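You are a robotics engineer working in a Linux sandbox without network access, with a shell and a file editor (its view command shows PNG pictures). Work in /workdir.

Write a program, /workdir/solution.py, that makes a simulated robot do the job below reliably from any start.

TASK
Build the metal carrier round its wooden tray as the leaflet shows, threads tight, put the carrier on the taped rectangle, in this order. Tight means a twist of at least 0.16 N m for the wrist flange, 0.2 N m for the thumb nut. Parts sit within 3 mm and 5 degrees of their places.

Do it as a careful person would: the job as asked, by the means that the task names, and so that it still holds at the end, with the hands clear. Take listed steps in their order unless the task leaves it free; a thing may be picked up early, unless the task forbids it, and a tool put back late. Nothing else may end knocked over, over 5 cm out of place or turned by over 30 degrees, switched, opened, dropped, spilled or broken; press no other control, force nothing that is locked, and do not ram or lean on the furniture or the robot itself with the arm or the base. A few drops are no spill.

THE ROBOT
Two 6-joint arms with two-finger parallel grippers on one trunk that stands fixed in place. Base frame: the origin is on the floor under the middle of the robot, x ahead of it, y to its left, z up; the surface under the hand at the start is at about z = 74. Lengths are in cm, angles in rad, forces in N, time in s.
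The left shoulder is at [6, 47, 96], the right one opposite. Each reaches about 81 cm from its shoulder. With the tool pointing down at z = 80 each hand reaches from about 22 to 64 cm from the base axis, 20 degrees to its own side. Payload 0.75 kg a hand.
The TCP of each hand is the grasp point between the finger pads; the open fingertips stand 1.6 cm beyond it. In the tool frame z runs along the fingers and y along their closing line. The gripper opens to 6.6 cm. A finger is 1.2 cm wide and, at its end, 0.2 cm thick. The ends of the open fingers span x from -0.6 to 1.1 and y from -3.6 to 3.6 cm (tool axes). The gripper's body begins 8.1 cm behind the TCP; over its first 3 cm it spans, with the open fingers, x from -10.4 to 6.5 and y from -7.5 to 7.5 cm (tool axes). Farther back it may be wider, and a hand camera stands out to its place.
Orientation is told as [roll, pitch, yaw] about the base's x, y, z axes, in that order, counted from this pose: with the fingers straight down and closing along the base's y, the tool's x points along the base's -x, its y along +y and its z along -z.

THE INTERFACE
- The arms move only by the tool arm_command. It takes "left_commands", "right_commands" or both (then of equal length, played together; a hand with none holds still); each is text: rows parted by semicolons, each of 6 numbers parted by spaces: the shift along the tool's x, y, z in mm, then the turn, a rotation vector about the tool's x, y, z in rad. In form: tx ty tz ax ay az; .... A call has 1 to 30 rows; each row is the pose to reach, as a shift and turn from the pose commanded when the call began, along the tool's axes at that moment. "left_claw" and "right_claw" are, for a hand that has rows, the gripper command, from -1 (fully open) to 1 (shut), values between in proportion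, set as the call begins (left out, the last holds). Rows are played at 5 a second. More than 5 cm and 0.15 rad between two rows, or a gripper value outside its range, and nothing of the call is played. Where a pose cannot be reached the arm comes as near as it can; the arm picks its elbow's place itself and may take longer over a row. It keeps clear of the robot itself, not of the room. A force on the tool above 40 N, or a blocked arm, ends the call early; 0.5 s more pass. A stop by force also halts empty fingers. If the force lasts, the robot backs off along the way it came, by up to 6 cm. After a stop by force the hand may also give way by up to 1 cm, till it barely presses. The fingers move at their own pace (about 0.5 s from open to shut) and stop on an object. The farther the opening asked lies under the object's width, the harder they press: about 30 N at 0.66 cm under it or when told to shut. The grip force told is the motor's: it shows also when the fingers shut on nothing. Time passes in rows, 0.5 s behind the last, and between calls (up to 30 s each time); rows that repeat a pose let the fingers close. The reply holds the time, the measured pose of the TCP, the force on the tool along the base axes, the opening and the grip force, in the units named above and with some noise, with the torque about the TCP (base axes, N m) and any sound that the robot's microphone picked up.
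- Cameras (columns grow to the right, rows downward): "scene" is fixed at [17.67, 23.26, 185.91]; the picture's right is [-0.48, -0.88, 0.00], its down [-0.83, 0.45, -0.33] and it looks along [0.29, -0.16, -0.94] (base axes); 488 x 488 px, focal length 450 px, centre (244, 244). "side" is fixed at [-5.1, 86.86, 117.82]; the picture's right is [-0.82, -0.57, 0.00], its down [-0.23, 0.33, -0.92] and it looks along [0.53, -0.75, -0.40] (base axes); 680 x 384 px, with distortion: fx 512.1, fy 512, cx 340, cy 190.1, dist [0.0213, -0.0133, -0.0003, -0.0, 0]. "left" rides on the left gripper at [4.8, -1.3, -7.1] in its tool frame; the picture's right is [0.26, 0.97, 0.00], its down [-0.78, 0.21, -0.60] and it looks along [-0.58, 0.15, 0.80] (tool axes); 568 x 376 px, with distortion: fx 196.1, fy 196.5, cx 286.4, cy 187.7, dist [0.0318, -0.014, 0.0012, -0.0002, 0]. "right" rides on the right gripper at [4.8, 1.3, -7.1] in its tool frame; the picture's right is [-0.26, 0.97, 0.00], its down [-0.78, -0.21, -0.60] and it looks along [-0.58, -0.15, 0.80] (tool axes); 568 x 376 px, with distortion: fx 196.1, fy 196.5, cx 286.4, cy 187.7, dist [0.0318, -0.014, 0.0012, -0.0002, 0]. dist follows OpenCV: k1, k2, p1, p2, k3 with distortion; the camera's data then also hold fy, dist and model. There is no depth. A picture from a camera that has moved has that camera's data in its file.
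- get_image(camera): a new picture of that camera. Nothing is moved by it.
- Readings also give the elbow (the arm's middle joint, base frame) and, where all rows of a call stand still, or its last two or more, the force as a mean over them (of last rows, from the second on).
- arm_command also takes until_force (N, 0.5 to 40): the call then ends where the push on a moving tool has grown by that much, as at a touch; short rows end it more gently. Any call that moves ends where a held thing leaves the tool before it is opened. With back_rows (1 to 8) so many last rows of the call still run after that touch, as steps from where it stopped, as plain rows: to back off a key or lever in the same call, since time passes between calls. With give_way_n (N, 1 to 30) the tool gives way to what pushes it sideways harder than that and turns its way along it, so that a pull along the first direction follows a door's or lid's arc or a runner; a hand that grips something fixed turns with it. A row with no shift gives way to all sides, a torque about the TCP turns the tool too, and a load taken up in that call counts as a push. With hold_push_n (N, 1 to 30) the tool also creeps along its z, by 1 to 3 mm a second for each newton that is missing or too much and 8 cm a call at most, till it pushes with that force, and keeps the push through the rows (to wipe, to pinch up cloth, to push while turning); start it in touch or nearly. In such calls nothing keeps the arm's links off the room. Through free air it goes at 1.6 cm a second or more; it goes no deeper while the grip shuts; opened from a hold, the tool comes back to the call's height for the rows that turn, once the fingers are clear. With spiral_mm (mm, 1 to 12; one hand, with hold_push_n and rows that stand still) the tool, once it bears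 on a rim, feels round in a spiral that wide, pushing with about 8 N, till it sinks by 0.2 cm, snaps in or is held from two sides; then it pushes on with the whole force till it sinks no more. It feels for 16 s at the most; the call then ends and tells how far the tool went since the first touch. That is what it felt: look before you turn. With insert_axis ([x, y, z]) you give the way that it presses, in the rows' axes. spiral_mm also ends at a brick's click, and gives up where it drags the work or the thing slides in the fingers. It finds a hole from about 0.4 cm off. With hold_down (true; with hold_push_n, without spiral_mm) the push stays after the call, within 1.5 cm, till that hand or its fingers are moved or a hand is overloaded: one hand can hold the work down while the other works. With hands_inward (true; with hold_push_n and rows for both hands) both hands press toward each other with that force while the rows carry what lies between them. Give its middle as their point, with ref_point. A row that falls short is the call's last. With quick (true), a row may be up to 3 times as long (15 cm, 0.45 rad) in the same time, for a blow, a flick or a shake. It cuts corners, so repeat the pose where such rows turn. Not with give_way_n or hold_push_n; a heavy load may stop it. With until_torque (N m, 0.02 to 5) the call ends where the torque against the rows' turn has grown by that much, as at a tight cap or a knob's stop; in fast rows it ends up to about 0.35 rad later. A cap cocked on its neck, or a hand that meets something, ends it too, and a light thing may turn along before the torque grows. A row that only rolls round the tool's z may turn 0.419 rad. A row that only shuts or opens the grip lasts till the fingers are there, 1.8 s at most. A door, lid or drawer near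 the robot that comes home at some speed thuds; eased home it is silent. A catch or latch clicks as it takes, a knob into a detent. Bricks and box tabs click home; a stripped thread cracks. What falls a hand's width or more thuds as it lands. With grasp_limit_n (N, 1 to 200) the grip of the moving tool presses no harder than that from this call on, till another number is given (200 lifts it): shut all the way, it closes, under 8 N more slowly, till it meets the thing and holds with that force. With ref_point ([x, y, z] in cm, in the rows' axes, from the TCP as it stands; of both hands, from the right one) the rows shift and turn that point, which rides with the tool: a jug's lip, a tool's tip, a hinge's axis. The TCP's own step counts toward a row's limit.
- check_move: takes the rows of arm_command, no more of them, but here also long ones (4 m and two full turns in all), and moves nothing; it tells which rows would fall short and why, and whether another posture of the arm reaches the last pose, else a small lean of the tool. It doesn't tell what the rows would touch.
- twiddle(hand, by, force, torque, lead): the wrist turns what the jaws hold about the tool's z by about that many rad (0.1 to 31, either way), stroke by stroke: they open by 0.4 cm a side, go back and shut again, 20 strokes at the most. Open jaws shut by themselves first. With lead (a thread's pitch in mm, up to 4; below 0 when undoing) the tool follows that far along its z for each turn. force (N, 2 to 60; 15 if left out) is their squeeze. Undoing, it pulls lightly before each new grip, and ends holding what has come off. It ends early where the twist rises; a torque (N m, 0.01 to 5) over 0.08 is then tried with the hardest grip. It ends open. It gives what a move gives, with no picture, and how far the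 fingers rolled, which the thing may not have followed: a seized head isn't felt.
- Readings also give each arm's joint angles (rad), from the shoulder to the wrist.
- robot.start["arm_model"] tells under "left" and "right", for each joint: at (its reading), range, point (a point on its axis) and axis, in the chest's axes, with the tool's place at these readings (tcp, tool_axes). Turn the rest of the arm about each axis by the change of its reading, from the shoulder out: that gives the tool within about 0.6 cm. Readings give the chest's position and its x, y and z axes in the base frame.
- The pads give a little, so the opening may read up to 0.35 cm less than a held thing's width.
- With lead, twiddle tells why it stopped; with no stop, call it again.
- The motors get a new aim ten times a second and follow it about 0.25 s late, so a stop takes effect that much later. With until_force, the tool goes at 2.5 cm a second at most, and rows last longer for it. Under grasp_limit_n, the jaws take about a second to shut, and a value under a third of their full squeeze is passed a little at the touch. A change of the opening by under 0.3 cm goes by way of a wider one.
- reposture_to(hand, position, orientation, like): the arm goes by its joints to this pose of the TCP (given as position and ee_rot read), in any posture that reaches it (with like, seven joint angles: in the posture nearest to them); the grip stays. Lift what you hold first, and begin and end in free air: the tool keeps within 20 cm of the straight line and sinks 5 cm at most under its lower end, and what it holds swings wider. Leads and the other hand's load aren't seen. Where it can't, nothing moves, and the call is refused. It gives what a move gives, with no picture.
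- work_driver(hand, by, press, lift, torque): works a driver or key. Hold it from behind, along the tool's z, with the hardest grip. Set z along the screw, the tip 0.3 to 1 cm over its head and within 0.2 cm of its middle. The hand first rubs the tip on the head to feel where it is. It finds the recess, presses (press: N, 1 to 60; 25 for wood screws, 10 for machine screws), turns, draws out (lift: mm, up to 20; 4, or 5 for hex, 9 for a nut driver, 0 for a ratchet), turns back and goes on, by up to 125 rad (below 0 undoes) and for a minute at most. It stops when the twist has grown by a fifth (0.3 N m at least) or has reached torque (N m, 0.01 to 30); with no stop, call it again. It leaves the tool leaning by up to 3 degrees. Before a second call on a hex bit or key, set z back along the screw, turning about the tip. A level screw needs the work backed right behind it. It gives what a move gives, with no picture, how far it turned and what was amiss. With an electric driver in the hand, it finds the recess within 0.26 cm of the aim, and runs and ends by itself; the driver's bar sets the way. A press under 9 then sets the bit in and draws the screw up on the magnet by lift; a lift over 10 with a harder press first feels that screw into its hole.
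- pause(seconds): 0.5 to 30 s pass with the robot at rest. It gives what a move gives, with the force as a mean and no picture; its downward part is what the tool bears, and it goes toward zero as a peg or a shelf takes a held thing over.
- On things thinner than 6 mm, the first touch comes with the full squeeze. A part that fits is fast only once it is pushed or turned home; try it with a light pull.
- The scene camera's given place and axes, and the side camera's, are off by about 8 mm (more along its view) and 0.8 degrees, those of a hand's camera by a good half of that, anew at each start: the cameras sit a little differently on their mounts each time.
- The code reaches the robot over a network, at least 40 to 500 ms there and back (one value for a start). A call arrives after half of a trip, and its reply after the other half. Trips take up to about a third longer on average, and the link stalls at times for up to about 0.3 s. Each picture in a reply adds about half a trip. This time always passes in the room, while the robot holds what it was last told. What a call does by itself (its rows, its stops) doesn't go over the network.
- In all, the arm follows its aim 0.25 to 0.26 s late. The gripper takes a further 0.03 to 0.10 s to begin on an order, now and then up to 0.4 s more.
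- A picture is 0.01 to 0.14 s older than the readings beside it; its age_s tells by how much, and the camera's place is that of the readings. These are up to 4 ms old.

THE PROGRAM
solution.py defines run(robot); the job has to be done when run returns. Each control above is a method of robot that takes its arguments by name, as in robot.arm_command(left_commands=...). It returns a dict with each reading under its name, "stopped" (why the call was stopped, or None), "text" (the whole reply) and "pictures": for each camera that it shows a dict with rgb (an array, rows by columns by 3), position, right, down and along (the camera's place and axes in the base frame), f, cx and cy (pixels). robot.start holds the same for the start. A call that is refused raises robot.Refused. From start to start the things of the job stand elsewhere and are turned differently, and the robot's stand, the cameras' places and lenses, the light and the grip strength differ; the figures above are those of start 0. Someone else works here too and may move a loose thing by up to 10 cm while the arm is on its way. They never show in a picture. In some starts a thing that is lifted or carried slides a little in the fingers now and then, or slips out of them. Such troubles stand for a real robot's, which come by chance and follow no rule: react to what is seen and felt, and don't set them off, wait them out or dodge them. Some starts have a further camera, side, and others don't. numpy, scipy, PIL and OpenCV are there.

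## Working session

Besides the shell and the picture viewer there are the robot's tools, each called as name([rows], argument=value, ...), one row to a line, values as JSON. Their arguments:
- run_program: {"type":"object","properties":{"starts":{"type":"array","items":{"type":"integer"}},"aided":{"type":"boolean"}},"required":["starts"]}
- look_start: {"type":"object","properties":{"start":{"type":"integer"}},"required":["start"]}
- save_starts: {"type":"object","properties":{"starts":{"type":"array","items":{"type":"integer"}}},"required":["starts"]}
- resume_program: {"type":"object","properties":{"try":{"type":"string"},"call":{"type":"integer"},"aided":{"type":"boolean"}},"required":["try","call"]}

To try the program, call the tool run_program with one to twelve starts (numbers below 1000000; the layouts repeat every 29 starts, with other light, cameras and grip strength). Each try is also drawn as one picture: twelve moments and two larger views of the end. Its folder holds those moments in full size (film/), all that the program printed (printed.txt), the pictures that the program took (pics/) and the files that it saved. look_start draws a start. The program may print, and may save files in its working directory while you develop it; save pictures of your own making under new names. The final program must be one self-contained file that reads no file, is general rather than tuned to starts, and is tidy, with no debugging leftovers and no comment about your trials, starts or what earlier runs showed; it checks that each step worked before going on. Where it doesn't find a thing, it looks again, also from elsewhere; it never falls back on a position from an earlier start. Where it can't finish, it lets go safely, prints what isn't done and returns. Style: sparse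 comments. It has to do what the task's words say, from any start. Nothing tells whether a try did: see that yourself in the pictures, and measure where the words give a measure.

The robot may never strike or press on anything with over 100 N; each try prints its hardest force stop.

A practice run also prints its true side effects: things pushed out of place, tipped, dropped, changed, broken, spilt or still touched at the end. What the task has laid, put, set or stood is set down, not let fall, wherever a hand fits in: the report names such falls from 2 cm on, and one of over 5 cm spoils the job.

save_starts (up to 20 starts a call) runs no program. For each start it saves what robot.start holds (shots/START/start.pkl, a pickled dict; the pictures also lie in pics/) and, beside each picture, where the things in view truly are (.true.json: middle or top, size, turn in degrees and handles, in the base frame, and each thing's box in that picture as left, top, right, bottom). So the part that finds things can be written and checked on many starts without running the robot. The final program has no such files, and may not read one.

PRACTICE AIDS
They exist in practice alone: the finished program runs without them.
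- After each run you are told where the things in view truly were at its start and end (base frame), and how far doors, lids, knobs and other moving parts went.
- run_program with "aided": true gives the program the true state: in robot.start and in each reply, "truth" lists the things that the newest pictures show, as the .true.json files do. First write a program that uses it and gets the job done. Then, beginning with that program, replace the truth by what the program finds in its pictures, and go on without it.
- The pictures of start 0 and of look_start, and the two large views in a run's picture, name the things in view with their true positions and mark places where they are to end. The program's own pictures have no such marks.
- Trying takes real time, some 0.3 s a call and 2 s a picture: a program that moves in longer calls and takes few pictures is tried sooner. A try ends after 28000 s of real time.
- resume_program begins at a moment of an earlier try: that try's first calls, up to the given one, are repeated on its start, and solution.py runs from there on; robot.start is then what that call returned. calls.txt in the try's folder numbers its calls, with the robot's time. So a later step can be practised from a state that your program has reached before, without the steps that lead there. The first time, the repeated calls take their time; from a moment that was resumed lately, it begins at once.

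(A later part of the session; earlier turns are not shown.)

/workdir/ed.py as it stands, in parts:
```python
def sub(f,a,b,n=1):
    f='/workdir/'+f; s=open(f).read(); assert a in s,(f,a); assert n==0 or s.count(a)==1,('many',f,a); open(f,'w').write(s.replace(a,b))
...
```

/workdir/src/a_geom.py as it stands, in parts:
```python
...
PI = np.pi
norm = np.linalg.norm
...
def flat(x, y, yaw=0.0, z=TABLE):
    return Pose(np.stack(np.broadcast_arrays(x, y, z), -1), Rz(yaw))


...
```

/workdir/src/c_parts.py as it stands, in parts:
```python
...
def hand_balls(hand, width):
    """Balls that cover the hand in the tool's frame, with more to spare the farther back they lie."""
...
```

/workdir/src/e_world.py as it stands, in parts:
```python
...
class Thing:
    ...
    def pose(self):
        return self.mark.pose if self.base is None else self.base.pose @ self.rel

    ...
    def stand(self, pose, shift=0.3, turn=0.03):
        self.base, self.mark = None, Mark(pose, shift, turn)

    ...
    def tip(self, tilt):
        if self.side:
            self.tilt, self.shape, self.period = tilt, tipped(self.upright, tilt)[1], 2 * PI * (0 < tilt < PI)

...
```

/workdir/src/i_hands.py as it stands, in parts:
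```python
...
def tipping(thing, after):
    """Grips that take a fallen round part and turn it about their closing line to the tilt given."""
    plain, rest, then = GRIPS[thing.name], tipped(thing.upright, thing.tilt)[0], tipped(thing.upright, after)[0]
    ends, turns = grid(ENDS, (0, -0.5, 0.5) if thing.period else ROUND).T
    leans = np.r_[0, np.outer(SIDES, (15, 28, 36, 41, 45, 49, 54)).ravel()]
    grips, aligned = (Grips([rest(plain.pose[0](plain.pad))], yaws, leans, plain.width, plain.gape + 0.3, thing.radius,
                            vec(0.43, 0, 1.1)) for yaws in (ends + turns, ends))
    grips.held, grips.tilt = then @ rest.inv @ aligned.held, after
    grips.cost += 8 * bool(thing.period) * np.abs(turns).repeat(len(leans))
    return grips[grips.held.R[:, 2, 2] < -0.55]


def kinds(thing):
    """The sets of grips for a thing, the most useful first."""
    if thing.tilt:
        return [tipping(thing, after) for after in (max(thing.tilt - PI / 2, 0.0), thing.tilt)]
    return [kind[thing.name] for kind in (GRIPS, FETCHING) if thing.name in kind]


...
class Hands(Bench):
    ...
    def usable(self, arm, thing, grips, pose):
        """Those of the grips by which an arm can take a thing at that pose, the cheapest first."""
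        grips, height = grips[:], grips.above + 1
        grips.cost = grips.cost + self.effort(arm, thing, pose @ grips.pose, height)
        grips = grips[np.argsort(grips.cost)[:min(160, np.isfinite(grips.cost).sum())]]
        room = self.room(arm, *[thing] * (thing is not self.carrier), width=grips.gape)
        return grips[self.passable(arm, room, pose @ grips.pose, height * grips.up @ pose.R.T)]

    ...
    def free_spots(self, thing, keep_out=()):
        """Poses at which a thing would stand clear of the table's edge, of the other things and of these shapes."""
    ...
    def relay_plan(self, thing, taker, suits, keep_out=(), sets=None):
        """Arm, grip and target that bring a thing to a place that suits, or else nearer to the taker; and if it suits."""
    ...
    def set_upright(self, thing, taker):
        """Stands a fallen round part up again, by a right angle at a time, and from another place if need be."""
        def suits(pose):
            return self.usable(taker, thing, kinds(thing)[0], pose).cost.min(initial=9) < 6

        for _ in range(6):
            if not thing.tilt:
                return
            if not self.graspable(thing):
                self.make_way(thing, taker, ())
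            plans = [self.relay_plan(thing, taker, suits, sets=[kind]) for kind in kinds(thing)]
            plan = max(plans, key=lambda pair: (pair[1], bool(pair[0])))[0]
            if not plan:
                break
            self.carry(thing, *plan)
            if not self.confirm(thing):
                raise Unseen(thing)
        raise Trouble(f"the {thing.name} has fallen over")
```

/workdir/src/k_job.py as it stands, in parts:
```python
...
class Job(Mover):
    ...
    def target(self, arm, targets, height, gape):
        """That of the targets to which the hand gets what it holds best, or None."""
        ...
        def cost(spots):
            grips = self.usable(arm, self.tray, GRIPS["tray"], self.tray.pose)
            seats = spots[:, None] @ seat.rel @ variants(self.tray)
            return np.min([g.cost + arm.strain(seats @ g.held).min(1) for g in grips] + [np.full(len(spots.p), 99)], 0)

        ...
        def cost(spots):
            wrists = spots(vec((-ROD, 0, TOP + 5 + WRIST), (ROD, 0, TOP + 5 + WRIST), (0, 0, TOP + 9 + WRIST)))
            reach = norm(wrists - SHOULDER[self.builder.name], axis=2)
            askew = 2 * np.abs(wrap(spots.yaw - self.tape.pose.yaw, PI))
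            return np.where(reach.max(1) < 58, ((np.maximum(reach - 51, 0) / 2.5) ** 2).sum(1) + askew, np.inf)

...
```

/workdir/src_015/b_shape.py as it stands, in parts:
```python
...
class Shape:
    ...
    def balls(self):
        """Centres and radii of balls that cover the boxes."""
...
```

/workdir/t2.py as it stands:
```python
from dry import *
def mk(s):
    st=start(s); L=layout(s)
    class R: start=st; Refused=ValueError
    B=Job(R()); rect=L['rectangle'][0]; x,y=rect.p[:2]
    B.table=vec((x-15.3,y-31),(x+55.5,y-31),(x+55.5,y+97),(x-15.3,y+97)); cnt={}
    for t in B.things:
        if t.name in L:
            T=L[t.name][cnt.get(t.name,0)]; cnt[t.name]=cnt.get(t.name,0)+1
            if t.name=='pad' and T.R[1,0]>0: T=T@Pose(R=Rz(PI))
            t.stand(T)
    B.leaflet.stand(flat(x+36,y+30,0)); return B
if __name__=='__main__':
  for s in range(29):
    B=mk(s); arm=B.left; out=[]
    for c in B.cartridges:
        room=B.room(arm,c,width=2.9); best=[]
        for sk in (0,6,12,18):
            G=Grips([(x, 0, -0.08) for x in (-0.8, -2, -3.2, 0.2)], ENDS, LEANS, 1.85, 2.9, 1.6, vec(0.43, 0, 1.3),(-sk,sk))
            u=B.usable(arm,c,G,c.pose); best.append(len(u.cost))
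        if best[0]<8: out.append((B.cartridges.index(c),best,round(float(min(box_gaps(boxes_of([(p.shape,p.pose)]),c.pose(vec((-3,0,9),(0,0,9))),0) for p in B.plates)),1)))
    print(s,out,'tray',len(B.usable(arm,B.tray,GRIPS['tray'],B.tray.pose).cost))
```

```bash
cd /workdir && cat > p_.py <<'EOF'
from ed import *
sub('i_hands','''            plans = [self.relay_plan(thing, taker, suits, sets=[kind]) for kind in kinds(thing)]
            plan = max(plans, key=lambda pair: (pair[1], bool(pair[0])))[0]
''','''            plan = next(filter(None, (self.relay_plan(thing, taker, suits, sets=[kind])[0] for kind in kinds(thing))), None)
''')
EOF
cat ed.py; python p_.py; time python t5.py; ls runs/015_start9 | head -30; cat src/f_arm.py
```

```text
def sub(f,a,b,n=1):
    f='/workdir/'+f; s=open(f).read(); assert a in s,(f,a); assert n==0 or s.count(a)==1,('many',f,a); open(f,'w').write(s.replace(a,b))
def between(f,a,b,new):
    f='/workdir/'+f; s=open(f).read(); i=s.index(a); j=s.index(b,i+1) if b else len(s); open(f,'w').write(s[:i]+new+s[j:])
0 | f69 r64 L41>41= L14>53 0s | f180 r60 L36>54 L14>53 0s | n90 r49 L36>53 0s | n180 r54 L36>54 L36>53 1s | c90 r65 FAIL 0s | c180 r65 FAIL 0s
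1 | f69 r58 L14>53 0s | f180 r57 L36>54 L14>53 0s | n90 r49 R36>53 0s | n180 r49 R36>54 R36>53 1s | c90 r60 L14>14= L0>0= L0>0= L0>0= L0>0= L0>0= FAIL 1s | c180 r65 L36>36= L36>54 L36>53 1s
2 | f69 r64 L41>41= L14>53 0s | f180 r59 L36>54 L14>53 0s | n90 r54 L36>53 0s | n180 r53 L36>54 L0>0= L54>35 1s | c90 r61 L36>53 0s | c180 r50 L36>54 L27>27= L36>53 1s
3 | f69 r64 L45>45= L14>53 0s | f180 r61 FAIL 0s | n90 r59 R36>53 0s | n180 r55 L36>54 L36>53 0s | c90 r62 L36>53 0s | c180 r61 L36>54 L36>53 0s
5 | f69 r52 L14>53 0s | f180 r56 L36>54 L14>53 0s | n90 r55 L36>53 0s | n180 r52 L36>54 L36>53 0s | c90 r62 L36>53 0s | c180 r60 L36>54 L0>0= L36>53 0s
4 | f69 r65 L36>36= L14>53 0s | f180 r66 L36>54 L14>53 0s | n90 r66 FAIL 0s | n180 r56 L36>54 L0>0= L36>53 1s | c90 r60 L27>27= L36>53 0s | c180 r65 L36>54 L36>53 0s
6 | f69 r56 L14>14= L14>53 0s | f180 r62 L36>54 L14>53 0s | n90 r52 L0>0= L0>0= L0>0= L0>0= L0>0= L0>0= FAIL 1s | n180 r51 L36>54 L36>53 0s | c90 r65 FAIL 0s | c180 r62 R36>54 R36>53 0s
8 | f69 r65 L36>32 0s | f180 r61 L36>54 L14>53 0s | n90 r61 L36>53 0s | n180 r65 L36>54 L36>53 0s | c90 r57 R14>14= L36>53 1s | c180 r56 R45>45 L36>53 0s
7 | f69 r65 L27>40 0s | f180 r61 L36>54 L14>53 1s | n90 r49 L14>14= L36>53 0s | n180 r42 R36>54 L36>53 1s | c90 r63 FAIL 0s | c180 r53 L36>54 L0>0= L0>0= L0>0= L0>0= L0>0= FAIL 3s
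9 | f69 r66 L36>36= L14>53 0s | f180 r65 L41>49 L14>53 0s | n90 r51 L36>53 0s | n180 r54 L36>54 L36>53 0s | c90 r62 FAIL 0s | c180 r64 L36>54 L0>0= L0>0= L0>0= L0>0= L0>0= FAIL 1s
calls.txt
data.pkl
film
film.png
log.txt
pics
printed.txt
snap0069.pkl
snap0103.pkl
snap0139.pkl
snap0324.pkl
snap0426.pkl
snap0590.pkl
snap0665.pkl
snap0926.pkl
snap1053.pkl
snap1163.pkl
snap1216.pkl
solution.py


# ---------------------------------------------------------------- the arms

LOW = vec(-1.7, -1.2, 0.55, -1.6, 0.14, -2.93)
HIGH = vec(1.9, 1.15, 2.7, 1.6, 1.95, 2.93)
OPEN, HEAVY, STRENGTH = 6.6, 2.0, 1.85
STIFFNESS = vec(np.inf, 16000, 40000, np.inf, 5000, np.inf)
SUBSETS = grid(*[(0, 1)] * 6)[1:]


class Arm(Eye):
    """An arm with its hand camera; x[:6] are the errors of its joint readings."""
    DOUBT = vec(0.012, 0.012, 0.015, 0.05, 0.05, 0.08, 0.4, 0.45, 0.45, 0.006, 0.006, 0.006)

    def __init__(self, robot, name):
        at = vec(4.805, SIGN[name] * 1.272, -7.087)
        super().__init__(name, Pose(at, Rz(np.arctan2(at[1], at[0])) @ Ry(-0.6393) @ Rz(PI / 2)))
        self.robot, self.snapped, self.biases = robot, False, [np.zeros(6)]
        self.read(robot.start)
        self.biases = []
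        self.angles_of(View(robot.start["pictures"].get(name) or robot.get_image(camera=name)["pictures"][name]))
        self.load, self.stick, self.unsure = 0.0, np.zeros(6), spread(*[0] * 6, 0.0005, 0.002, *[0.001] * 4)
        self.guess_aim(chain(name, self.q + self.lead(self.q, 0))[0], 0.15)

    def read(self, reply):
        roll, pitch, yaw = reply[self.name + "_ee_rot"]
        self.raw = Pose(reply[self.name + "_position"], Rz(yaw) @ Ry(pitch) @ Rx(roll) @ DOWN)
        self.told = self.raw.nudged(np.median(self.biases, 0))
        self.q, self.width = joints(self.name, self.told), reply[self.name + "_gripper_width"]
        self.reply, self.squeeze = reply, reply[self.name + "_finger_force"]
        self.twist = -self.told.R[:, 2] @ reply[self.name + "_moment"]
        sounds = reply.get("heard") or ""
        self.snapped = (self.snapped or "snap" in sounds or "click" in sounds) and "pop" not in sounds

    def angles_of(self, view):
        """The joint readings behind a picture. The tool's pose is read with a bias that the camera's place lacks."""
        self.told = view.told @ self.mount.inv
        self.q = joints(self.name, self.told)
        self.biases = self.biases[-20:] + [self.told.minus(self.raw)]
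        return self.q

    def camera(self, q):
        tool, axes, points = chain(self.name, q + self.x[:6])
        cam = tool @ self.mount.nudged(self.x[6:])
        return cam, np.c_[np.c_[np.cross(axes, cam.p - points), axes].T, both(tool.R)]

    @property
    def angles(self):
        return self.q + self.x[:6]

    @property
    def pose(self):
        return chain(self.name, self.angles)[0]

    def radius(self, T):
        return norm((T.p - SHOULDER[self.name])[..., :2], axis=-1)

    def strain(self, T, load=0.0):
        """How awkward these tool poses are for the arm; infinite where it cannot take them."""
        q = joints(self.name, T) - self.x[:6]
        reach = stretch(self.name, T)
        reach = np.maximum(reach, np.sqrt(UPPER ** 2 + FORE ** 2 + 2 * UPPER * FORE * np.cos(q[..., 2] - CRANK)))
        cost = (np.maximum(reach - 52, 0) / 4) ** 2 + 2 * np.maximum(reach - 57, 0) ** 2 + 0.5 * q[..., 3] ** 2
        cost += (np.maximum(0.6 - q[..., 4], 0) / 0.35) ** 2 + (np.maximum(np.abs(q[..., 5]) - 2.4, 0) / 0.6) ** 2
        if load > HEAVY:
            cost += (np.maximum(self.burden(q)[..., 1] + 0.09 - STRENGTH, 0) / 0.06) ** 2
        return np.where(np.all((q > LOW) & (q < HIGH), -1) & (reach < 59.3), cost, np.inf)

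    def burden(self, q):
        """What the arm's own weight puts on each joint."""
        tool, _, points = chain(self.name, q)
        out = Rz(SIGN[self.name] * q[..., 0])[..., :1]
        levers = (np.stack([points[..., 2, :], points[..., 3, :], tool.p], -2) - SHOULDER[self.name]) @ out
        return levers[..., 0] @ np.array([(0, 0.016, -0.04, 0, 0, 0), (0, 0.016, 0.052, 0, -0.1, 0),
                                          (0, 0.009, -0.012, 0, 0.1, 0)])

    def lead(self, q, way):
        """By how much the aims must lead the joints, against weight and friction, to move them that way."""
        (tool, axes, points), loads = chain(self.name, q), self.burden(q)
        sag = vec(0, 0.6, -3, 0, 0, 0) - vec(0, 16, 2.6, 0, 1.6, 0) * loads
        stick = vec(2.4, 8.7, 4.5, 3, 4, 2.8) + vec(0, 7, 2.3, 0, 0, 0) * loads
        bend = self.load * np.cross(axes, tool.p[..., None, :] - points)[..., 2] / STIFFNESS
        return (sag + way * stick) / 1000 + way * self.stick + bend

    def guess_aim(self, aim, doubt):
        """The readings do not tell the pose last commanded, so it is estimated along with the friction."""
        self.aim = aim
        self.unsure[:6], self.unsure[:, :6] = 0, 0
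        self.unsure[:6, :6] = spread(*[doubt] * 3, *[doubt / 40] * 3)

    def learn(self):
        """Takes in where the joints that moved last have stopped, with nothing in the tool's way."""
        q, way = joints(self.name, self.aim), self.way
        tool, axes, points = chain(self.name, q)
        back = np.linalg.inv(np.c_[np.cross(axes, tool.p - points), axes].T)
        H, moved = np.c_[-back, np.diag(way)], way != 0
        S = (H @ self.unsure @ H.T + back @ spread(*[0.07] * 3, *[0.0025] * 3) @ back.T + 2e-6 * np.eye(6))[moved][:, moved]
        miss = (q - self.lead(self.q, way) - self.q)[moved]
        surprise = miss @ np.linalg.solve(S, miss)
        if surprise > 30:
            self.unsure[:6, :6] += spread(*[0.05] * 3, *[0.001] * 3)
        gain = self.unsure @ H[moved].T @ np.linalg.inv(S) / max(1, surprise / 30)
        step = gain @ miss
        self.aim, self.stick = self.aim.nudged(step[:6]), self.stick + step[6:]
        self.unsure = self.unsure - gain @ H[moved] @ self.unsure + spread(*[0.005] * 3, *[1e-4] * 3, *[1e-5] * 6)

    def play(self, aims, opening=None, **options):
        """Sends aims, as the motors read them; tells whether all of them were played."""
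        if opening is not None:
            options[self.name + "_claw"] = float(np.clip(1 - 2 * opening / OPEN, -1, 1))
        for i in range(0, len(aims.p), 30):
            rel, end = self.aim.inv @ aims[i:i + 30], aims[i:i + 30][-1]
            turns = log(rel.R)
            turns -= 2 * PI * unit(turns) * (np.cumsum(norm(np.diff(turns, axis=0, prepend=0), axis=1) > PI) % 2)[:, None]
            rows = ";".join(" ".join(f"{v:.5f}" for v in row) for row in np.c_[10 * rel.p, turns])
            self.read(self.robot.arm_command(**{self.name + "_commands": rows}, **options))
            if "now the measured" in self.reply["text"]:
                self.guess_aim(self.told, 0.1)
                return False
            if self.reply["stopped"] or "out of reach" in self.reply["text"]:
                self.guess_aim(self.told, 0.5)
                return False
            carry = np.eye(12)
            carry[:6, :6] = lever(end.p - self.aim.p)
            self.aim, self.unsure = end, carry @ self.unsure @ carry.T
        return True

    def follow(self, legs, step=3.2, free=True, **options):
        """Goes along runs of joint angles; free says that the tool meets nothing on the way."""
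        rows, last = [], joints(self.name, self.aim)
        for leg in legs:
            way = np.diff(leg, axis=0)
            way = np.sign(way) * (np.abs(way) * len(way) > 0.0008)
            q = leg - self.x[:6]
            aims = np.r_[[last], q + self.lead(q, np.r_[way[:1], way])]
            aims[:, 2] = np.maximum(aims[:, 2], 0.5)
            T = chain(self.name, aims)[0]
            d = T[1:].minus(T[:-1])
            most = np.r_[3.2, np.full(len(way), step)]
            pace = np.max([norm(d[:, :3], axis=1) / most, norm(d[:, 3:], axis=1) / np.minimum(0.135, 0.07 * most),
                           np.abs(np.diff(aims[:, :3], axis=0)).max(1) / np.minimum(0.1, 0.035 * most)], 0)
            s = np.r_[0, np.cumsum(pace + 1e-9)]
            n = int(s[-1]) + 1
            marks = np.linspace(0, s[-1], n + 1)[1:]
            if n > 2:
                marks = np.interp(np.r_[np.arange(0.5, n), n], np.arange(n + 1), np.r_[0, marks])
            rows += [[np.interp(m, s, column) for column in aims.T] for m in marks]
            last = aims[-1]
        before = self.angles
        done = self.play(chain(self.name, np.array(rows + rows[-1:]))[0], **options)
        far = np.abs(leg[-1] - leg[-8:][0]) > 0.004
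        self.way = way[-1] * far * done * ((self.angles - before) * way[-1] > 0.003 if len(legs) == 1 else 1)
        if free:
            self.learn()
        return done

    def straight(self, goal, start=None):
        start = start or self.pose
        d = goal.minus(start)
        count = 2 + int(norm(d[:3]) / 0.4 + norm(d[3:]) / 0.03)
        return joints(self.name, start.nudged(np.linspace(0, 1, count)[:, None] * d))

    def line(self, goal, step=1.5, **options):
        if stretch(self.name, goal) > 60:
            raise Trouble(f"the {self.name} arm does not reach far enough")
        return self.follow([self.straight(goal)], step, **options)

    def rise(self, height, step=0.8):
        """Goes straight up, and inward as far as the arm's length and strength demand."""
        goal, most = self.pose.shifted(height * EZ), STRENGTH + 0.08 if self.load > HEAVY else np.inf
        while stretch(self.name, goal) > 59.5 or self.burden(joints(self.name, goal))[1] > most:
            goal = goal.shifted(0.1 * unit((SHOULDER[self.name] - goal.p) * (1, 1, 0)))
        return self.line(goal, step, free=False)

    def settle(self, goal, points=(TIP,), within=0.07, height=0.15, tries=5, hover=0.0, lean=0.02):
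        """Brings points of the tool to where the goal has them, by as few joints as will do.

        With hover it stays that much higher, so that a dip takes the points there.
        """
        urge = np.zeros(6)
        for i in range(tries + 1):
            q = self.angles
            tool, axes, hubs = chain(self.name, q)
            shifts = np.r_[np.cross(axes[:, None], tool(points) - hubs[:, None]), [tool(points) - goal(points)]]
            up = shifts[..., 2].mean(1)
            A = np.c_[shifts[..., :2].reshape(7, -1) / within, np.r_[axes, [tool.minus(goal)[3:]]] / lean]
            A = np.c_[A - bool(hover) * np.outer(up / up[1], A[1]), (up - hover * (np.arange(7) == 6)) / height]
            slope, miss = A[:6], A[6]
            if np.abs(miss).max() < 1:
                return True
            if i < tries:
                some = SUBSETS[:, :, None] * slope
                steps = -np.linalg.solve(some @ some.swapaxes(1, 2) + 400 * np.eye(6), some @ miss[:, None])[..., 0]
                left, scatter = np.abs(miss + steps @ slope), SUBSETS @ np.square(0.002 * norm(slope, axis=1))
                step = steps[np.argmin(scatter + np.square(left).sum(1) + 100 * np.maximum(left.max(1) - 0.8, 0))]
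                self.follow([np.array([q, q + step + urge * np.sign(step)])], 1.5)
                urge = np.minimum(urge + 0.001, 0.004) * ((self.angles - q) * step < 0.25 * step ** 2)
        return False

    def dip(self, z, step=0.3):
        """Goes up or down to a height by the shoulder alone; friction holds the other joints."""
        q, swing = self.angles, (self.pose.p[2] - z) / self.radius(self.pose)
        return self.follow([np.array([q, q + swing * np.eye(6)[1]])], step, free=swing < 0)

    def rest(self, rows=2, opening=None, **options):
        """Lets each joint rest in the middle of its friction."""
        aim = chain(self.name, self.q + self.lead(self.q, 0))[0]
        d = aim.minus(self.aim)
        n = 1 + int(norm(d[:3]) / 3 + norm(d[3:]) / 0.1)
        return self.play(self.aim.nudged(np.minimum(np.arange(1, n + rows) / n, 1)[:, None] * d), opening, **options)

    def jaws(self, opening, rows=3, **options):
        return self.rest(rows, opening, **options)

    def bear(self, load):
        """Takes a change of the weight in the hand into account."""
        self.load = load
        self.unsure[:3, :3] += spread(0.02, 0.02, 0.08)

    def press(self, force):
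        """Pushes straight down with about that force."""
        self.load -= force
        self.follow([np.array([self.angles, self.angles + (0, 0.001, 0.001, 0, 0, 0)])], free=False)
        self.load += force

    def sway(self, turns):
        """Swings the aim about the wrist by these small turns, a row for each."""
        wrist = Pose(self.aim.p - WRIST * self.aim.R[:, 2])
        return self.play(wrist @ Pose(R=exp(turns)) @ wrist.inv @ self.aim)

    @property
    def spun(self):
        return SIGN[self.name] * self.q[5]

    def roll(self, angle, step=0.4, still=2, about=0.0, **options):
        """Turns the tool about its own axis, or one that lies so far beside it along the pads."""
        n = 1 + int(abs(angle) / step)
        turns = Pose(about * EX, Rz(angle * np.minimum(np.arange(1, n + 1 + still) / n, 1)))
        return self.play(self.aim @ turns @ Pose(-about * EX), **options)Traceback (most recent call last):
  File "/workdir/p_.py", line 2, in <module>
    sub('i_hands','''            plans = [self.relay_plan(thing, taker, suits, sets=[kind]) for kind in kinds(thing)]
    ~~~^^^^^^^^^^^^^^^^^^^^^^^^^^^^^^^^^^^^^^^^^^^^^^^^^^^^^^^^^^^^^^^^^^^^^^^^^^^^^^^^^^^^^^^^^^^^^^^^^^^^^^^^^^^^^^
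                plan = max(plans, key=lambda pair: (pair[1], bool(pair[0])))[0]
                ^^^^^^^^^^^^^^^^^^^^^^^^^^^^^^^^^^^^^^^^^^^^^^^^^^^^^^^^^^^^^^^
    ''','''            plan = next(filter(None, (self.relay_plan(thing, taker, suits, sets=[kind])[0] for kind in kinds(thing))), None)
    ^^^^^^^^^^^^^^^^^^^^^^^^^^^^^^^^^^^^^^^^^^^^^^^^^^^^^^^^^^^^^^^^^^^^^^^^^^^^^^^^^^^^^^^^^^^^^^^^^^^^^^^^^^^^^^^^^^^^^^^^^^^^^^^^^^^
    ''')
    ^^^^
  File "/workdir/ed.py", line 2, in sub
    f='/workdir/'+f; s=open(f).read(); assert a in s,(f,a); assert n==0 or s.count(a)==1,('many',f,a); open(f,'w').write(s.replace(a,b))
                       ~~~~^^^
FileNotFoundError: [Errno 2] No such file or directory: '/workdir/i_hands'

real	0m14.768s
user	0m26.800s
sys	0m0.533s
```

```bash
cd /workdir && sed -i "s#sub('i_hands'#sub('src/i_hands.py'#" p_.py && python p_.py && time python t5.py
```

```text
0 | f69 r64 L41>41= L14>53 0s | f180 r60 L36>54 L14>53 0s | n90 r49 L36>53 0s | n180 r54 L36>54 L36>53 0s | c90 r65 FAIL 0s | c180 r65 FAIL 0s
2 | f69 r64 L41>41= L14>53 0s | f180 r59 L36>54 L14>53 0s | n90 r54 L36>53 0s | n180 r53 L36>54 L45>45 0s | c90 r61 L36>53 0s | c180 r50 L36>54 L41>48 0s
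3 | f69 r64 L45>45= L14>53 0s | f180 r61 FAIL 0s | n90 r59 R36>53 0s | n180 r55 L36>54 L36>53 0s | c90 r62 L36>53 0s | c180 r61 L36>54 L36>53 0s
1 | f69 r58 L14>53 0s | f180 r57 L36>54 L14>53 0s | n90 r49 R36>53 0s | n180 r49 R36>54 R36>53 0s | c90 r60 L14>14= L0>0= L0>0= L0>0= L0>0= L0>0= FAIL 2s | c180 r65 L45>45 L0>0= L36>53 1s
4 | f69 r65 L36>36= L14>53 0s | f180 r66 L36>54 L14>53 0s | n90 r66 FAIL 0s | n180 r56 L36>54 L0>0= L36>53 1s | c90 r60 L41>48 0s | c180 r65 L36>54 L36>53 0s
5 | f69 r52 L14>53 0s | f180 r56 L36>54 L14>53 0s | n90 r55 L36>53 0s | n180 r52 L36>54 L36>53 0s | c90 r62 L36>53 0s | c180 r60 L36>54 L0>0= L36>53 0s
6 | f69 r56 L14>14= L14>53 0s | f180 r62 L36>54 L14>53 0s | n90 r52 L0>0= L0>0= L0>0= L0>0= L0>0= L0>0= FAIL 1s | n180 r51 L36>54 L36>53 0s | c90 r65 FAIL 0s | c180 r62 R36>54 R36>53 0s
8 | f69 r65 L36>32 0s | f180 r61 L36>54 L14>53 0s | n90 r61 L36>53 0s | n180 r65 L36>54 L36>53 0s | c90 r57 R14>14= L36>53 0s | c180 r56 R45>45 L36>53 0s
7 | f69 r65 L27>40 0s | f180 r61 L36>54 L14>53 0s | n90 r49 L14>14= L36>53 0s | n180 r42 R36>54 L36>53 0s | c90 r63 FAIL 0s | c180 r53 L36>54 L0>0= L0>0= L0>0= L0>0= L0>0= FAIL 2s
9 | f69 r66 L36>36= L14>53 0s | f180 r65 L41>49 L14>53 0s | n90 r51 L36>53 0s | n180 r54 L36>54 L36>53 0s | c90 r62 FAIL 0s | c180 r64 L36>54 L0>0= L0>0= L0>0= L0>0= L0>0= FAIL 1s
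real	0m9.471s
user	0m16.633s
sys	0m0.357s
```

```bash
cd /workdir && cat > t11.py <<'EOF'
from t2 import *
import sys
def trial(s):
    B=mk(s); rs=np.random.default_rng(s)
    for a in B.arms: a.cov=a.cov*1e-3
    def carry(thing,arm,grip,target):
        print('  carry',arm.name,np.round(thing.pose.p,1),'yaw%.0f'%np.degrees(thing.pose.yaw),'->',np.round(target.p,1),'yaw%.0f'%np.degrees(target.yaw),grip.tilt)
        thing.tip(grip.tilt); thing.stand(target)
        if thing.tilt:
          for a in B.arms:
            g=B.usable(a,thing,kinds(thing)[0],thing.pose); print('    ',a.name,len(g.cost),np.round(g.cost[:8],1),np.round(np.degrees(np.arccos(-g.held.R[:8,2,2]))), np.round(g.held.R[:8,2,0],2))
    B.carry=carry; B.confirm=lambda t:True
    for t in (B.flange,B.nuts[0],B.couplers[0]):
        for tilt in (t.side,PI):
            home=t.pose; sp=B.free_spots(t); d=norm(sp.p-home.p,axis=1); sp=sp[(d<12)&(d>2)]
            if not len(sp.p): continue
            p=sp[rs.integers(len(sp.p))].p; t.tip(tilt); t.stand(flat(*p[:2],rs.uniform(-PI,PI)))
            if (t.name[0],round(np.degrees(tilt)))==(sys.argv[2],int(sys.argv[3])):
              try: B.set_upright(t,B.left)
              except Trouble as e: print('FAIL')
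            t.tip(0.); t.stand(home)
trial(int(sys.argv[1]))
EOF
python t11.py 6 n 90; python t11.py 1 c 90 | head -12
```

```text
  carry left [28.2 -0.5 74. ] yaw175 -> [26.2  3.5 74. ] yaw15 1.5707963267948966
     left 2 [5.1 5.4] [54. 49.] [0.81 0.75]
     right 0 [] [] []
  carry left [26.2  3.5 74. ] yaw15 -> [26.2  3.5 74. ] yaw15 1.5707963267948966
     left 2 [5.1 5.4] [54. 49.] [0.81 0.75]
     right 0 [] [] []
  carry left [26.2  3.5 74. ] yaw15 -> [26.2  3.5 74. ] yaw15 1.5707963267948966
     left 2 [5.1 5.4] [54. 49.] [0.81 0.75]
     right 0 [] [] []
  carry left [26.2  3.5 74. ] yaw15 -> [26.2  3.5 74. ] yaw15 1.5707963267948966
     left 2 [5.1 5.4] [54. 49.] [0.81 0.75]
     right 0 [] [] []
  carry left [26.2  3.5 74. ] yaw15 -> [26.2  3.5 74. ] yaw15 1.5707963267948966
     left 2 [5.1 5.4] [54. 49.] [0.81 0.75]
     right 0 [] [] []
  carry left [26.2  3.5 74. ] yaw15 -> [26.2  3.5 74. ] yaw15 1.5707963267948966
     left 2 [5.1 5.4] [54. 49.] [0.81 0.75]
     right 0 [] [] []
FAIL
  carry left [57.2 16.5 74. ] yaw-33 -> [49.2 18.5 74. ] yaw60 1.5707963267948966
     left 4 [1.  1.4 5.2 5.6] [54. 49. 54. 49.] [0.81 0.75 0.81 0.75]
     right 0 [] [] []
  carry left [49.2 18.5 74. ] yaw60 -> [49.2 18.5 74. ] yaw60 1.5707963267948966
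     left 4 [1.  1.4 5.2 5.6] [54. 49. 54. 49.] [0.81 0.75 0.81 0.75]
     right 0 [] [] []
  carry left [49.2 18.5 74. ] yaw60 -> [49.2 18.5 74. ] yaw60 1.5707963267948966
     left 4 [1.  1.4 5.2 5.6] [54. 49. 54. 49.] [0.81 0.75 0.81 0.75]
     right 0 [] [] []
  carry left [49.2 18.5 74. ] yaw60 -> [49.2 18.5 74. ] yaw60 1.5707963267948966
     left 4 [1.  1.4 5.2 5.6] [54. 49. 54. 49.] [0.81 0.75 0.81 0.75]
     right 0 [] [] []
```

```bash
cd /workdir && cat src/g_plan.py; grep -n "def tipped" -A22 src/c_parts.py; grep -n "def nut_shape" -A40 src/c_parts.py | head -80
```

```text
# ---------------------------------------------------------------- keeping clear

def box_gaps(boxes, centres, radii):
    """The least gap between balls (last two axes) and boxes given as (rotations, middles, half sizes)."""
    R, middle, half = boxes
    flat_centres = centres.reshape(-1, 3)
    lo, hi = flat_centres.min(0) - 7, flat_centres.max(0) + 7
    extent = (np.abs(R) @ half[..., None])[..., 0]
    near = np.all((middle + extent > lo) & (middle - extent < hi), 1)
    if not near.any():
        return np.full(centres.shape[:-2], 9.0)
    R, middle, half = (a[near].astype(np.float32) for a in boxes)
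    local = flat_centres.astype(np.float32) @ R.transpose(1, 2, 0).reshape(3, -1)
    d = np.abs(local.reshape(-1, 3, len(R)) - np.einsum("bi,bij->jb", middle, R)) - half.T
    gap = np.sqrt(np.square(np.maximum(d, 0)).sum(1)) + np.minimum(d.max(1), 0)
    return (gap.min(1).reshape(centres.shape[:-1]) - radii).min(-1)


def boxes_of(placed):
    """The boxes of (shape, pose) pairs."""
    placed = [(s.boxes, T) for s, T in placed if len(s.boxes)]
    return (np.concatenate([np.zeros((0, 3, 3))] + [np.tile(T.R, (len(b), 1, 1)) for b, T in placed]),
            np.concatenate([np.zeros((0, 3))] + [T(b[:, 0]) for b, T in placed]),
            np.concatenate([np.zeros((0, 3))] + [b[:, 1] for b, T in placed]))


def arm_balls(hand, q, width, load=()):
    """Centres and radii of the balls that cover forearm, hand and load at these joint angles."""
    balls = np.vstack([hand_balls(hand, round(width, 1)), *load])
    tool, _, points = chain(hand, q)
    elbow, wrist = points[..., 2:3, :], points[..., 3:4, :]
    fore = wrist + vec(0.15, 0.35, 0.55, 0.8)[:, None] * (elbow - wrist)
    return np.concatenate([tool(balls[:, :3]), fore], -2), np.r_[balls[:, 3], [3.6] * 4]


def stand_shape():
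    S = Shape()
    S.bulk((-30, 17.5), (-65, 65), (40, 84))
    for s in SIDES:
        S.bulk((-4, 15), (s * 37, s * 57), (84, 100))
    return S


def route(hand, start, goal, room, margin):
    """Joint angles to go by from start to goal; room(q) gives the gap to everything."""
    weights = vec(50, 50, 35, 14, 18, 9)
    ends = np.array([start, goal])
    tools = chain(hand, ends)[0][:, None]
    shafts = joints(hand, tools.shifted(np.arange(0, 15, 1.5)[:, None] * EZ))
    gaps = room(shafts.reshape(-1, 6)).reshape(2, -1)
    open_up = np.minimum.accumulate(gaps, 1) > np.minimum(gaps[:, :1], margin) - 0.2
    shafts, tight = shafts[open_up], gaps[open_up] - 0.2

    def clear(q):
        away = norm((q[:, None] - shafts) * weights, axis=2)
        return room(q) >= np.minimum((tight + slope * away).min(1), margin * min(1, 0.6 + 5 * slope))

    def run(a, b):
        return np.linspace(a, b, 3 + int(norm((b - a) * weights) / 1.6))

    steps = np.r_[grid([0], [0], (2, 5, 9, 13, 17, 21, 26)), grid((-9, 0, 9), (-9, 0, 9), (1.5, 10, 20))]
    ladder = Pose(tools.p + steps @ Rz(tools.yaw[:, 0]).swapaxes(1, 2), tools.R)
    ladder = joints(hand, ladder[stretch(hand, ladder) < 58.5])
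    ladder = ladder[np.all((ladder > LOW) & (ladder < HIGH), 1)]
    for count, wide, slope in ((0, 0, 0.15), (20, 0.6, 0.15), (50, 1.0, 0.08), (150, 1.4, 0.03)):
        nodes = start + np.clip(rng.uniform(-0.35, 1.35, (count, 1)), 0, 1) * (goal - start)
        d = wide * rng.normal(size=(count, 6)) * (0.15, 0.3, 0.2, 0.1, 0.08, 0.3) * rng.uniform(0.2, 1.3, (count, 1))
        d[:, 1] = -np.abs(d[:, 1])
        d[:, 4] -= (d[:, 1] + d[:, 2]) * np.cos(nodes[:, 3])
        nodes = np.r_[ladder, np.clip(nodes + d, np.minimum(LOW + 0.1, ends.min(0)), np.maximum(HIGH - 0.1, ends.max(0)))]
        nodes = np.r_[ends, nodes[clear(nodes)]] if count else ends
        cost, good = norm((nodes[:, None] - nodes) * weights, axis=2) + 5, set()
        for _ in range(2 + 5 * count):
            before = dijkstra(cost, indices=1, return_predecessors=True)[1]
            if before[0] < 0:
                break
            path = [0]
            while path[-1] != 1:
                path.append(before[path[-1]])
            for a, b in zip(path, path[1:]):
                if (a, b) not in good and not clear(run(nodes[a], nodes[b])).all():
                    near = np.exp(-np.square(norm((nodes[[a, b], None] - nodes) * weights, axis=2) / 10))
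                    cost += 6 * (np.outer(*near) + np.outer(*near[::-1])) * (cost > 0)
                    cost[a, b] = cost[b, a] = 0
                    break
                good.add((a, b))
            else:
                return [run(nodes[a], nodes[b]) for a, b in zip(path, path[1:])]
    return None
143:def tipped(shape, tilt):
144-    """The pose of a round shape that lies on the table tilted so far about y, and the shape that it then has."""
145-    if not tilt:
146-        return Pose(), shape
147-    rims = np.vstack([circle(c, r, 4) for a, b, r, *_ in shape.cones for c in (a, b)]) @ Ry(tilt).T
148-    x, y, z = np.ptp(rims, axis=0) / 2
149-    rest = Pose(-rims.min(0) - (x, y, 0), Ry(tilt))
150-    S = Shape().add(shape, rest)
151-    S.bulk((-x, x), (-y, y), (0, 2 * z))
152-    S.spots = S.spots[S.spots[:, 3] != GROUND]
153-    S.paint(rest(np.outer((0.4, 0.8, 1.2, 1.6), shape.boxes[0, 0])), OTHER, 0.4)
154-    S.paint(circle((0, 0, z), 1, 10) * (x + 1, y + 1, 1), GROUND, 0.4)
155-    return rest, S
156-
157-
158-def nut_shape(r=1.26, z=1.5, hole=0.34, under=0.55, boss=0.65):
159-    S = round_shape(r, z, BRASS)
160-    S.post(0, (under, z), r, ends=(0.5, 1))
161-    S.post(0, (0, under), boss, 0.5, ends=(0.5, 0))
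162-    S.ring((0, 0, z), hole, 1.5)
163-    S.ring((0, 0, 0), hole, 1.5)
164-    return S
165-
158:def nut_shape(r=1.26, z=1.5, hole=0.34, under=0.55, boss=0.65):
159-    S = round_shape(r, z, BRASS)
160-    S.post(0, (under, z), r, ends=(0.5, 1))
161-    S.post(0, (0, under), boss, 0.5, ends=(0.5, 0))
162-    S.ring((0, 0, z), hole, 1.5)
163-    S.ring((0, 0, 0), hole, 1.5)
164-    return S
165-
166-
167-def flange_shape(r=2.1, z=3.6, under=2.6, stem=1.12, hole=0.36):
168-    S = round_shape(r, z, GREY)
169-    S.post(0, (under, z), r, 0.6, ends=(0.4, 1))
170-    S.post(0, (0, under), stem, 0.5, ends=(0.4, 0))
171-    S.ring((0, 0, 0), hole, 1.5)
172-    return S
173-
174-
175-def coupler_shape(r=0.77, z=2.9, sleeve=1.25, neck=0.67, collar=0.75, under=2.62, hole=0.32):
176-    S = round_shape(r, z, BLUE)
177-    S.post(0, (0, sleeve), r, 0.6, ends=(0.6, 0.3))
178-    S.post(0, (sleeve, under), neck, 0.6, ends=(0, 0))
179-    S.post(0, (under, z), collar, ends=(1, 1))
180-    S.ring((0, 0, z), hole)
181-    S.ring((0, 0, 0), hole)
182-    return S
183-
184-
185-def tape_shape(x=16.5, y=12.5, band=1.2):
186-    S = Shape()
187-    S.loop(oblong(x, y, 0))
188-    S.loop(oblong(x - band, y - band, 0))
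189-    corners = oblong(x - band / 2, y - band / 2, 0)
190-    S.paint(np.linspace(corners, np.roll(corners, 1, 0), 7), TAPE)
191-    return S
192-
193-
194-def leaflet_shape(y=21.0, run=15.3, z=25.4):
195-    S = Shape()
196-    corners = np.array([(0, -y, 0), (0, y, 0), (run, y, z), (run, -y, z)], float)
197-    S.loop(corners)
198-    S.solid(np.r_[corners + 0.1 * EX, [(2 * run, -y, 0), (2 * run, y, 0)]])
```

```bash
cd /workdir && cat > p_.py <<'EOF'
from ed import *
sub('src/i_hands.py','''    return grips[grips.held.R[:, 2, 2] < -0.55]
''','''    balls = hand_balls("left", round(grips.gape - 0.35, 1))
    return grips[(grips.held.R[:, 2, 2] < -0.55) & (grips.held(balls[:, :3])[..., 2] > balls[:, 3]).all(1)]
''')
EOF
python p_.py && time python t5.py; (time python dry.py | sed -e 's/L:cart[^ ]* //g' | cut -c1-220) 2>&1 | tail -36
```

```text
1 | f69 r58 L14>53 0s | f180 r57 L36>54 L14>53 0s | n90 r49 R45>45 0s | n180 r49 R36>54 R45>45 0s | c90 r60 L14>14= L41>48 0s | c180 r65 L45>45 L36>53 0s
0 | f69 r64 L41>41= L14>53 0s | f180 r60 L36>54 L14>53 0s | n90 r49 L36>53 0s | n180 r54 L36>54 L36>53 0s | c90 r65 FAIL 0s | c180 r65 FAIL 0s
2 | f69 r64 L41>41= L14>53 0s | f180 r59 L36>54 L14>53 0s | n90 r54 L36>53 0s | n180 r53 L36>54 L45>45 0s | c90 r61 L36>53 0s | c180 r50 L36>54 L41>48 0s
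4 | f69 r65 L36>36= L14>53 0s | f180 r66 L36>54 L14>53 0s | n90 r66 FAIL 0s | n180 r56 L36>54 L45>45 0s | c90 r60 L41>48 0s | c180 r65 L36>54 L41>48 0s
3 | f69 r64 L45>45= L14>53 0s | f180 r61 FAIL 0s | n90 r59 R36>53 0s | n180 r55 L36>54 L36>53 0s | c90 r62 L36>53 0s | c180 r61 L36>54 L41>48 0s
5 | f69 r52 L14>53 0s | f180 r56 L36>54 L14>53 0s | n90 r55 L36>53 0s | n180 r52 L36>54 L36>53 0s | c90 r62 L36>53 0s | c180 r60 L36>54 L36>53 0s
7 | f69 r65 L27>40 0s | f180 r61 L36>54 L14>53 0s | n90 r49 L14>14= L36>53 0s | n180 r42 R41>49 L36>53 0s | c90 r63 FAIL 0s | c180 r53 L36>54 L41>48 0s
6 | f69 r56 L14>14= L14>53 0s | f180 r62 L36>54 L14>53 0s | n90 r52 L0>0= L36>53 0s | n180 r51 L36>54 L36>53 0s | c90 r65 FAIL 0s | c180 r62 R36>54 R36>53 0s
8 | f69 r65 L36>32 0s | f180 r61 L36>54 L14>53 0s | n90 r61 L36>53 0s | n180 r65 L36>54 L36>53 0s | c90 r57 R41>48 0s | c180 r56 R45>45 L36>53 0s
9 | f69 r66 L36>36= L14>53 0s | f180 r65 L41>49 L14>53 0s | n90 r51 L36>53 0s | n180 r54 L36>54 L36>53 0s | c90 r62 FAIL 0s | c180 r64 L36>54 L41>48 0s
1 cpu 7 t 700 maxs 57.2 | L:tray/15(0) | L:carr/-15(1) | S2(42,21,66) | L:plat/30(3) L:plat/-30s-18e2(11) | R:head/15(0) L:head/-30(1) | R:nut/-15(0) L:nut(0) R:nut/15(0) L:nut(0) | L:flan/25(0) L:flan(0) | L:coup(0) L:c
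0 cpu 10 t 713 maxs 58.0 | L:tray/45(1) | L:nut/-15(0) L:nut/25(1) L:coup/-15(0) L:carr/-30(2) | S2(46,26,-89) | L:plat/15(2) L:plat/15s-12e2(9) | R:head/-30(1) L:head/-15(0) | L:nut(0) L:nut(0) | L:flan(4) | L:coup(0) L
2 cpu 8 t 704 maxs 57.7 | L:tray/15(0) | L:nut(0) L:carr/-15(1) | S2(41,23,-97) | L:plat(1) L:plat/15(2) | R:head/15(0) L:head/-15(0) | L:nut(0) R:nut/-15(0) L:nut(0) | L:flan/35(2) L:flan(0) | L:coup(0) R:coup/53(5) L:c
3 cpu 7 t 724 maxs 58.4 | L:tray/30(1) | L:nut(0) R:carr/15(2) | S2(39,15,-124) | L:plat(1) L:plat/-15(1) | R:head(0) L:head/-30(2) | L:nut(0) R:nut/-40(2) L:nut(1) | L:flan/41(3) L:flan(0) | L:coup/-30(1) L:coup(0) R:co
4 cpu 8 t 688 maxs 57.9 | L:tray(0) | L:head/15(0) L:carr(1) | S2(41,24,-90) | L:plat/15(1) L:plat/45(5) | L:head(0) | L:nut/-30(1) L:nut(0) R:nut/-15(0) L:nut(0) | L:flan/35(1) L:flan(0) | L:coup(2) R:coup/-30(1) L:coup
5 cpu 6 t 738 maxs 59.0 | L:tray/45(1) | L:flan(0) L:coup/35(2) L:nut/-15(0) L:carr/-30(2) | S2(46,24,-113) | L:plat(1) L:plats-12e2(8) | R:head/-30(1) L:head/15(0) | L:nut(0) R:nut/-15(0) L:nut(0) | L:flan(0) | L:coup(0
7 cpu 8 t 705 maxs 58.4 | L:tray/30(1) | L:flan/15(0) R:carr(1) | S2(40,15,37) | L:plat(1) L:plat/-15(2) | R:head/45(6) L:head/-30(5) | L:nut(2) R:nut(0) L:nut(0) | L:flan(0) | L:coup/25(1) L:coup(0) L:coup/-40(3) L:coup
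6 cpu 15 t 737 maxs 58.3 | L:tray/30(2) | L:nut(0) L:coup/-15(0) L:carr(1) | S2(35,9,33) | L:plat/-15(1) L:plat/30(2) | R:head(0) L:head/-45(6) | L:nut(0) R:nut(0) L:nut(2) | L:flan/-55(4) L:flan(0) | L:coup/15(0) L:coup
8 cpu 9 t 699 maxs 57.5 | L:tray/-30(2) | L:carr(1) | S2(36,18,91) | L:plat(2) L:plats12e2(9) | R:head(0) L:head/-15(0) | L:nut/-30(1) L:nut(0) R:nut(0) L:nut(0) | L:flan(1) | L:coup/-30(1) L:coup(0) R:coup/25(0) L:coup(
10 cpu 11 t 772 maxs 58.2 | L:nut/-30(1) R:carr/30(1) | L:tray/15(0) | L:coup(0) L:nut/15(0) L:nut/15(0) L:coup/25(1) R:carr/15(1) | S2(39,13,47) | L:plat(1) L:plat/-15(3) | R:head/15(0) L:head/45(4) | L:nut(0) L:nut(0) 
9 cpu 17 t 815 maxs 58.8 | L:tray/-45(2) | L:nut/15(0) R:carr(1) | S2(44,13,-134) | L:plat/-15(1) L:plat/-30(4) | R:head/-30(1) L:head/45(7) L:head(0) | L:nut(0) R:nut(0) L:nut/-15(0) L:nut(0) | L:flan/-40(2) L:flan(0) |
11 cpu 11 t 737 maxs 58.4 | L:tray/15(1) | R:carr/15(1) | S2(35,10,-105) | L:plat/15(1) L:plat/30(2) | R:head(0) L:head/-45(5) | R:nut/35(1) L:nut(2) L:nut/-40(2) L:nut(0) | L:flan/-40(2) L:flan(0) | L:coup/35(2) L:coup(
12 cpu 9 t 729 maxs 56.4 | L:tray/-15(0) | L:nut/15(0) R:carr(1) | S2(37,17,-100) | L:plat(1) L:plat/15(1) | R:head(2) L:head/-15(1) | L:nut(0) R:nut(0) L:nut(0) | L:flan/-30(1) L:flan(0) | L:coup/25(0) L:coup(0) R:coup/
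13 cpu 10 t 762 maxs 57.9 | L:tray/30(1) | L:flan/-30(1) R:carr(1) | S2(40,14,42) | L:plat(1) L:plat/-15(2) | R:head(0) L:head/45(3) | R:nut(0) L:nut(1) R:nut(0) L:nut(1) | L:flan(0) | L:coup/25(1) L:coup(0) L:coup/-48(3
14 cpu 11 t 688 maxs 56.9 | L:tray/30(1) | L:carr(1) | S2(36,17,-101) | L:plat(1) L:plat/15(1) | R:head(0) L:head/-15(1) | R:nut(0) L:nut(0) R:nut/25(0) L:nut(0) | L:flan/-15(0) L:flan(0) | L:coup(0) L:coup/25(0) L:coup(
16 cpu 9 t 738 maxs 58.6 | L:tray/30(2) | R:carr/15(1) | S2(36,15,-108) | L:plat(1) L:plat(1) | R:head/15(3) L:head/-30(1) | L:nut/41(2) L:nut(0) R:nut(0) L:nut(0) | L:flan/25(1) L:flan(0) | L:coup/35(1) L:coup(0) R:coup
15 cpu 19 t 827 maxs 58.8 | R:flan/15(0) R:nut/-30(1) R:carr/-15(1) | L:tray/-45(2) | L:flan(0) L:nut(0) R:carr/15(1) | S2(40,7,-139) | L:plat/-15(1) L:plat/-30(2) | R:head(0) L:head/-45(17) L:head/15(0) | L:nut(0) R:nut
17 cpu 9 t 755 maxs 58.0 | L:tray(0) | L:nut(0) L:carr/-15(2) | S2(42,24,81) | L:plat/30(2) L:plat/30s-12e2(9) | R:head/25(8) L:head/-15(0) | L:nut(0) R:nut/-15(0) L:nut(0) | L:flan/41(3) L:flan(0) | L:coup/25(1) L:coup(
18 cpu 9 t 693 maxs 58.4 | L:tray/45(2) | L:coup(0) R:carr(1) | S2(41,15,43) | L:plat/-30(2) L:plat/45(4) | R:head/30(1) L:head/30(2) | R:nut(0) L:nut(0) R:nut(0) L:nut(0) | L:flan/-40(2) L:flan(0) | L:coup(0) L:coup(0) 
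19 cpu 17 t 890 maxs 58.3 | L:flan/-15(0) L:nut/35(1) R:nut/-30(1) R:coup/-30(1) R:carr/15(1) | L:tray/30(1) | L:coup/-30(1) R:carr/15(1) | S2(40,7,50) | L:plat/-15s12e2(9) L:plat/-15s24e2(14) | R:head/45(13) L:head/53(2
20 cpu 9 t 732 maxs 58.1 | L:tray/15(0) | L:coup/-40(2) L:nut(0) R:carr(1) | S2(41,18,-117) | L:plat/-15(1) L:plat/30(2) | R:head/-45(13) L:head/-30(1) | L:nut(0) R:nut/-15(0) L:nut(0) | L:flan/35(1) L:flan(0) | L:coup(0
22 cpu 8 t 719 maxs 57.6 | L:tray(0) | L:carr(1) | S2(41,22,84) | L:plat/30(2) L:plat/30s-12e2(10) | R:head/-30(1) L:head/-15(0) | R:nut/15(0) L:nut(0) R:nut/-15(0) L:nut(0) | L:flan/25(0) L:flan(0) | L:coup/35(3) L:coup
21 cpu 18 t 817 maxs 59.0 | L:nut/-30(1) R:carr/-15(2) | L:tray/-30(1) | R:carr/-15(2) | S2(39,9,-133) | L:plat/-15(1) L:plat/-30(2) | R:head(0) L:head/48(16) L:head(0) | L:nut(0) R:nut(0) L:nut/-30(1) L:nut(0) | L:flan/
23 cpu 12 t 740 maxs 58.1 | L:tray/15(0) | R:carr/15(1) | S2(40,15,-119) | L:plats-18e2(10) L:plat/-15s29e2(15) | R:head(0) L:head/-30(2) | R:nut/15(0) L:nut(0) R:nut/15(0) L:nut(0) | R:flan/-30(1) L:flan(1) | L:coup/-15
24 cpu 9 t 727 maxs 58.3 | L:tray/30(2) | L:nut/-15(0) R:carr/15(1) | S2(39,13,-133) | L:plat/-15(1) L:plat/45(4) | R:head/30(1) L:head/30(5) | L:nut(0) R:nut/-15(0) L:nut(1) | R:flan/-40(2) L:flan(1) | L:coup/-40(2) L:c
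25 cpu 10 t 620 maxs 58.1 | L:tray/15(0) | L:nut(0) L:carr(1) | S2(41,17,52) | L:plat(1) L:plat/-15(1) | R:head(0) L:head/-45(6) | L:nut(0) L:nut(0) | L:flan(0) | L:coup(0) L:coup/25(1) L:coup(0) | R:carr(2) |
26 cpu 7 t 687 maxs 57.5 | L:tray/30(1) | L:coup(0) R:carr/15(1) | S2(36,13,-133) | L:plat(1) L:plat(1) | R:head(0) L:head/-30(1) | L:nut/-48(4) L:nut(0) R:nut/15(0) L:nut(0) | L:flan(2) | L:coup(0) L:coup/25(0) L:coup(0
27 cpu 7 t 708 maxs 56.5 | L:tray/15(0) | L:carr(1) | S2(37,19,-85) | L:plat(1) L:plat(1) | R:head(0) L:head/15(0) | L:nut(0) R:nut(0) L:nut(0) | R:flan/-30(1) L:flan(0) | L:coup/25(1) L:coup(0) R:coup/-40(2) L:coup(0) |
28 cpu 12 t 732 maxs 56.4 | L:tray(0) | L:carr(1) | S2(35,18,-93) | L:plat(1) L:plat/15(1) | R:head/15(4) L:head/-15(0) | R:nut(0) L:nut(0) R:nut(0) L:nut(0) | L:flan/45(3) L:flan(0) | L:coup/-15(0) L:coup(0) L:coup/35(1

real	2m39.441s
user	5m6.330s
sys	0m2.176s
real	0m6.001s
user	0m10.403s
sys	0m0.320s
```

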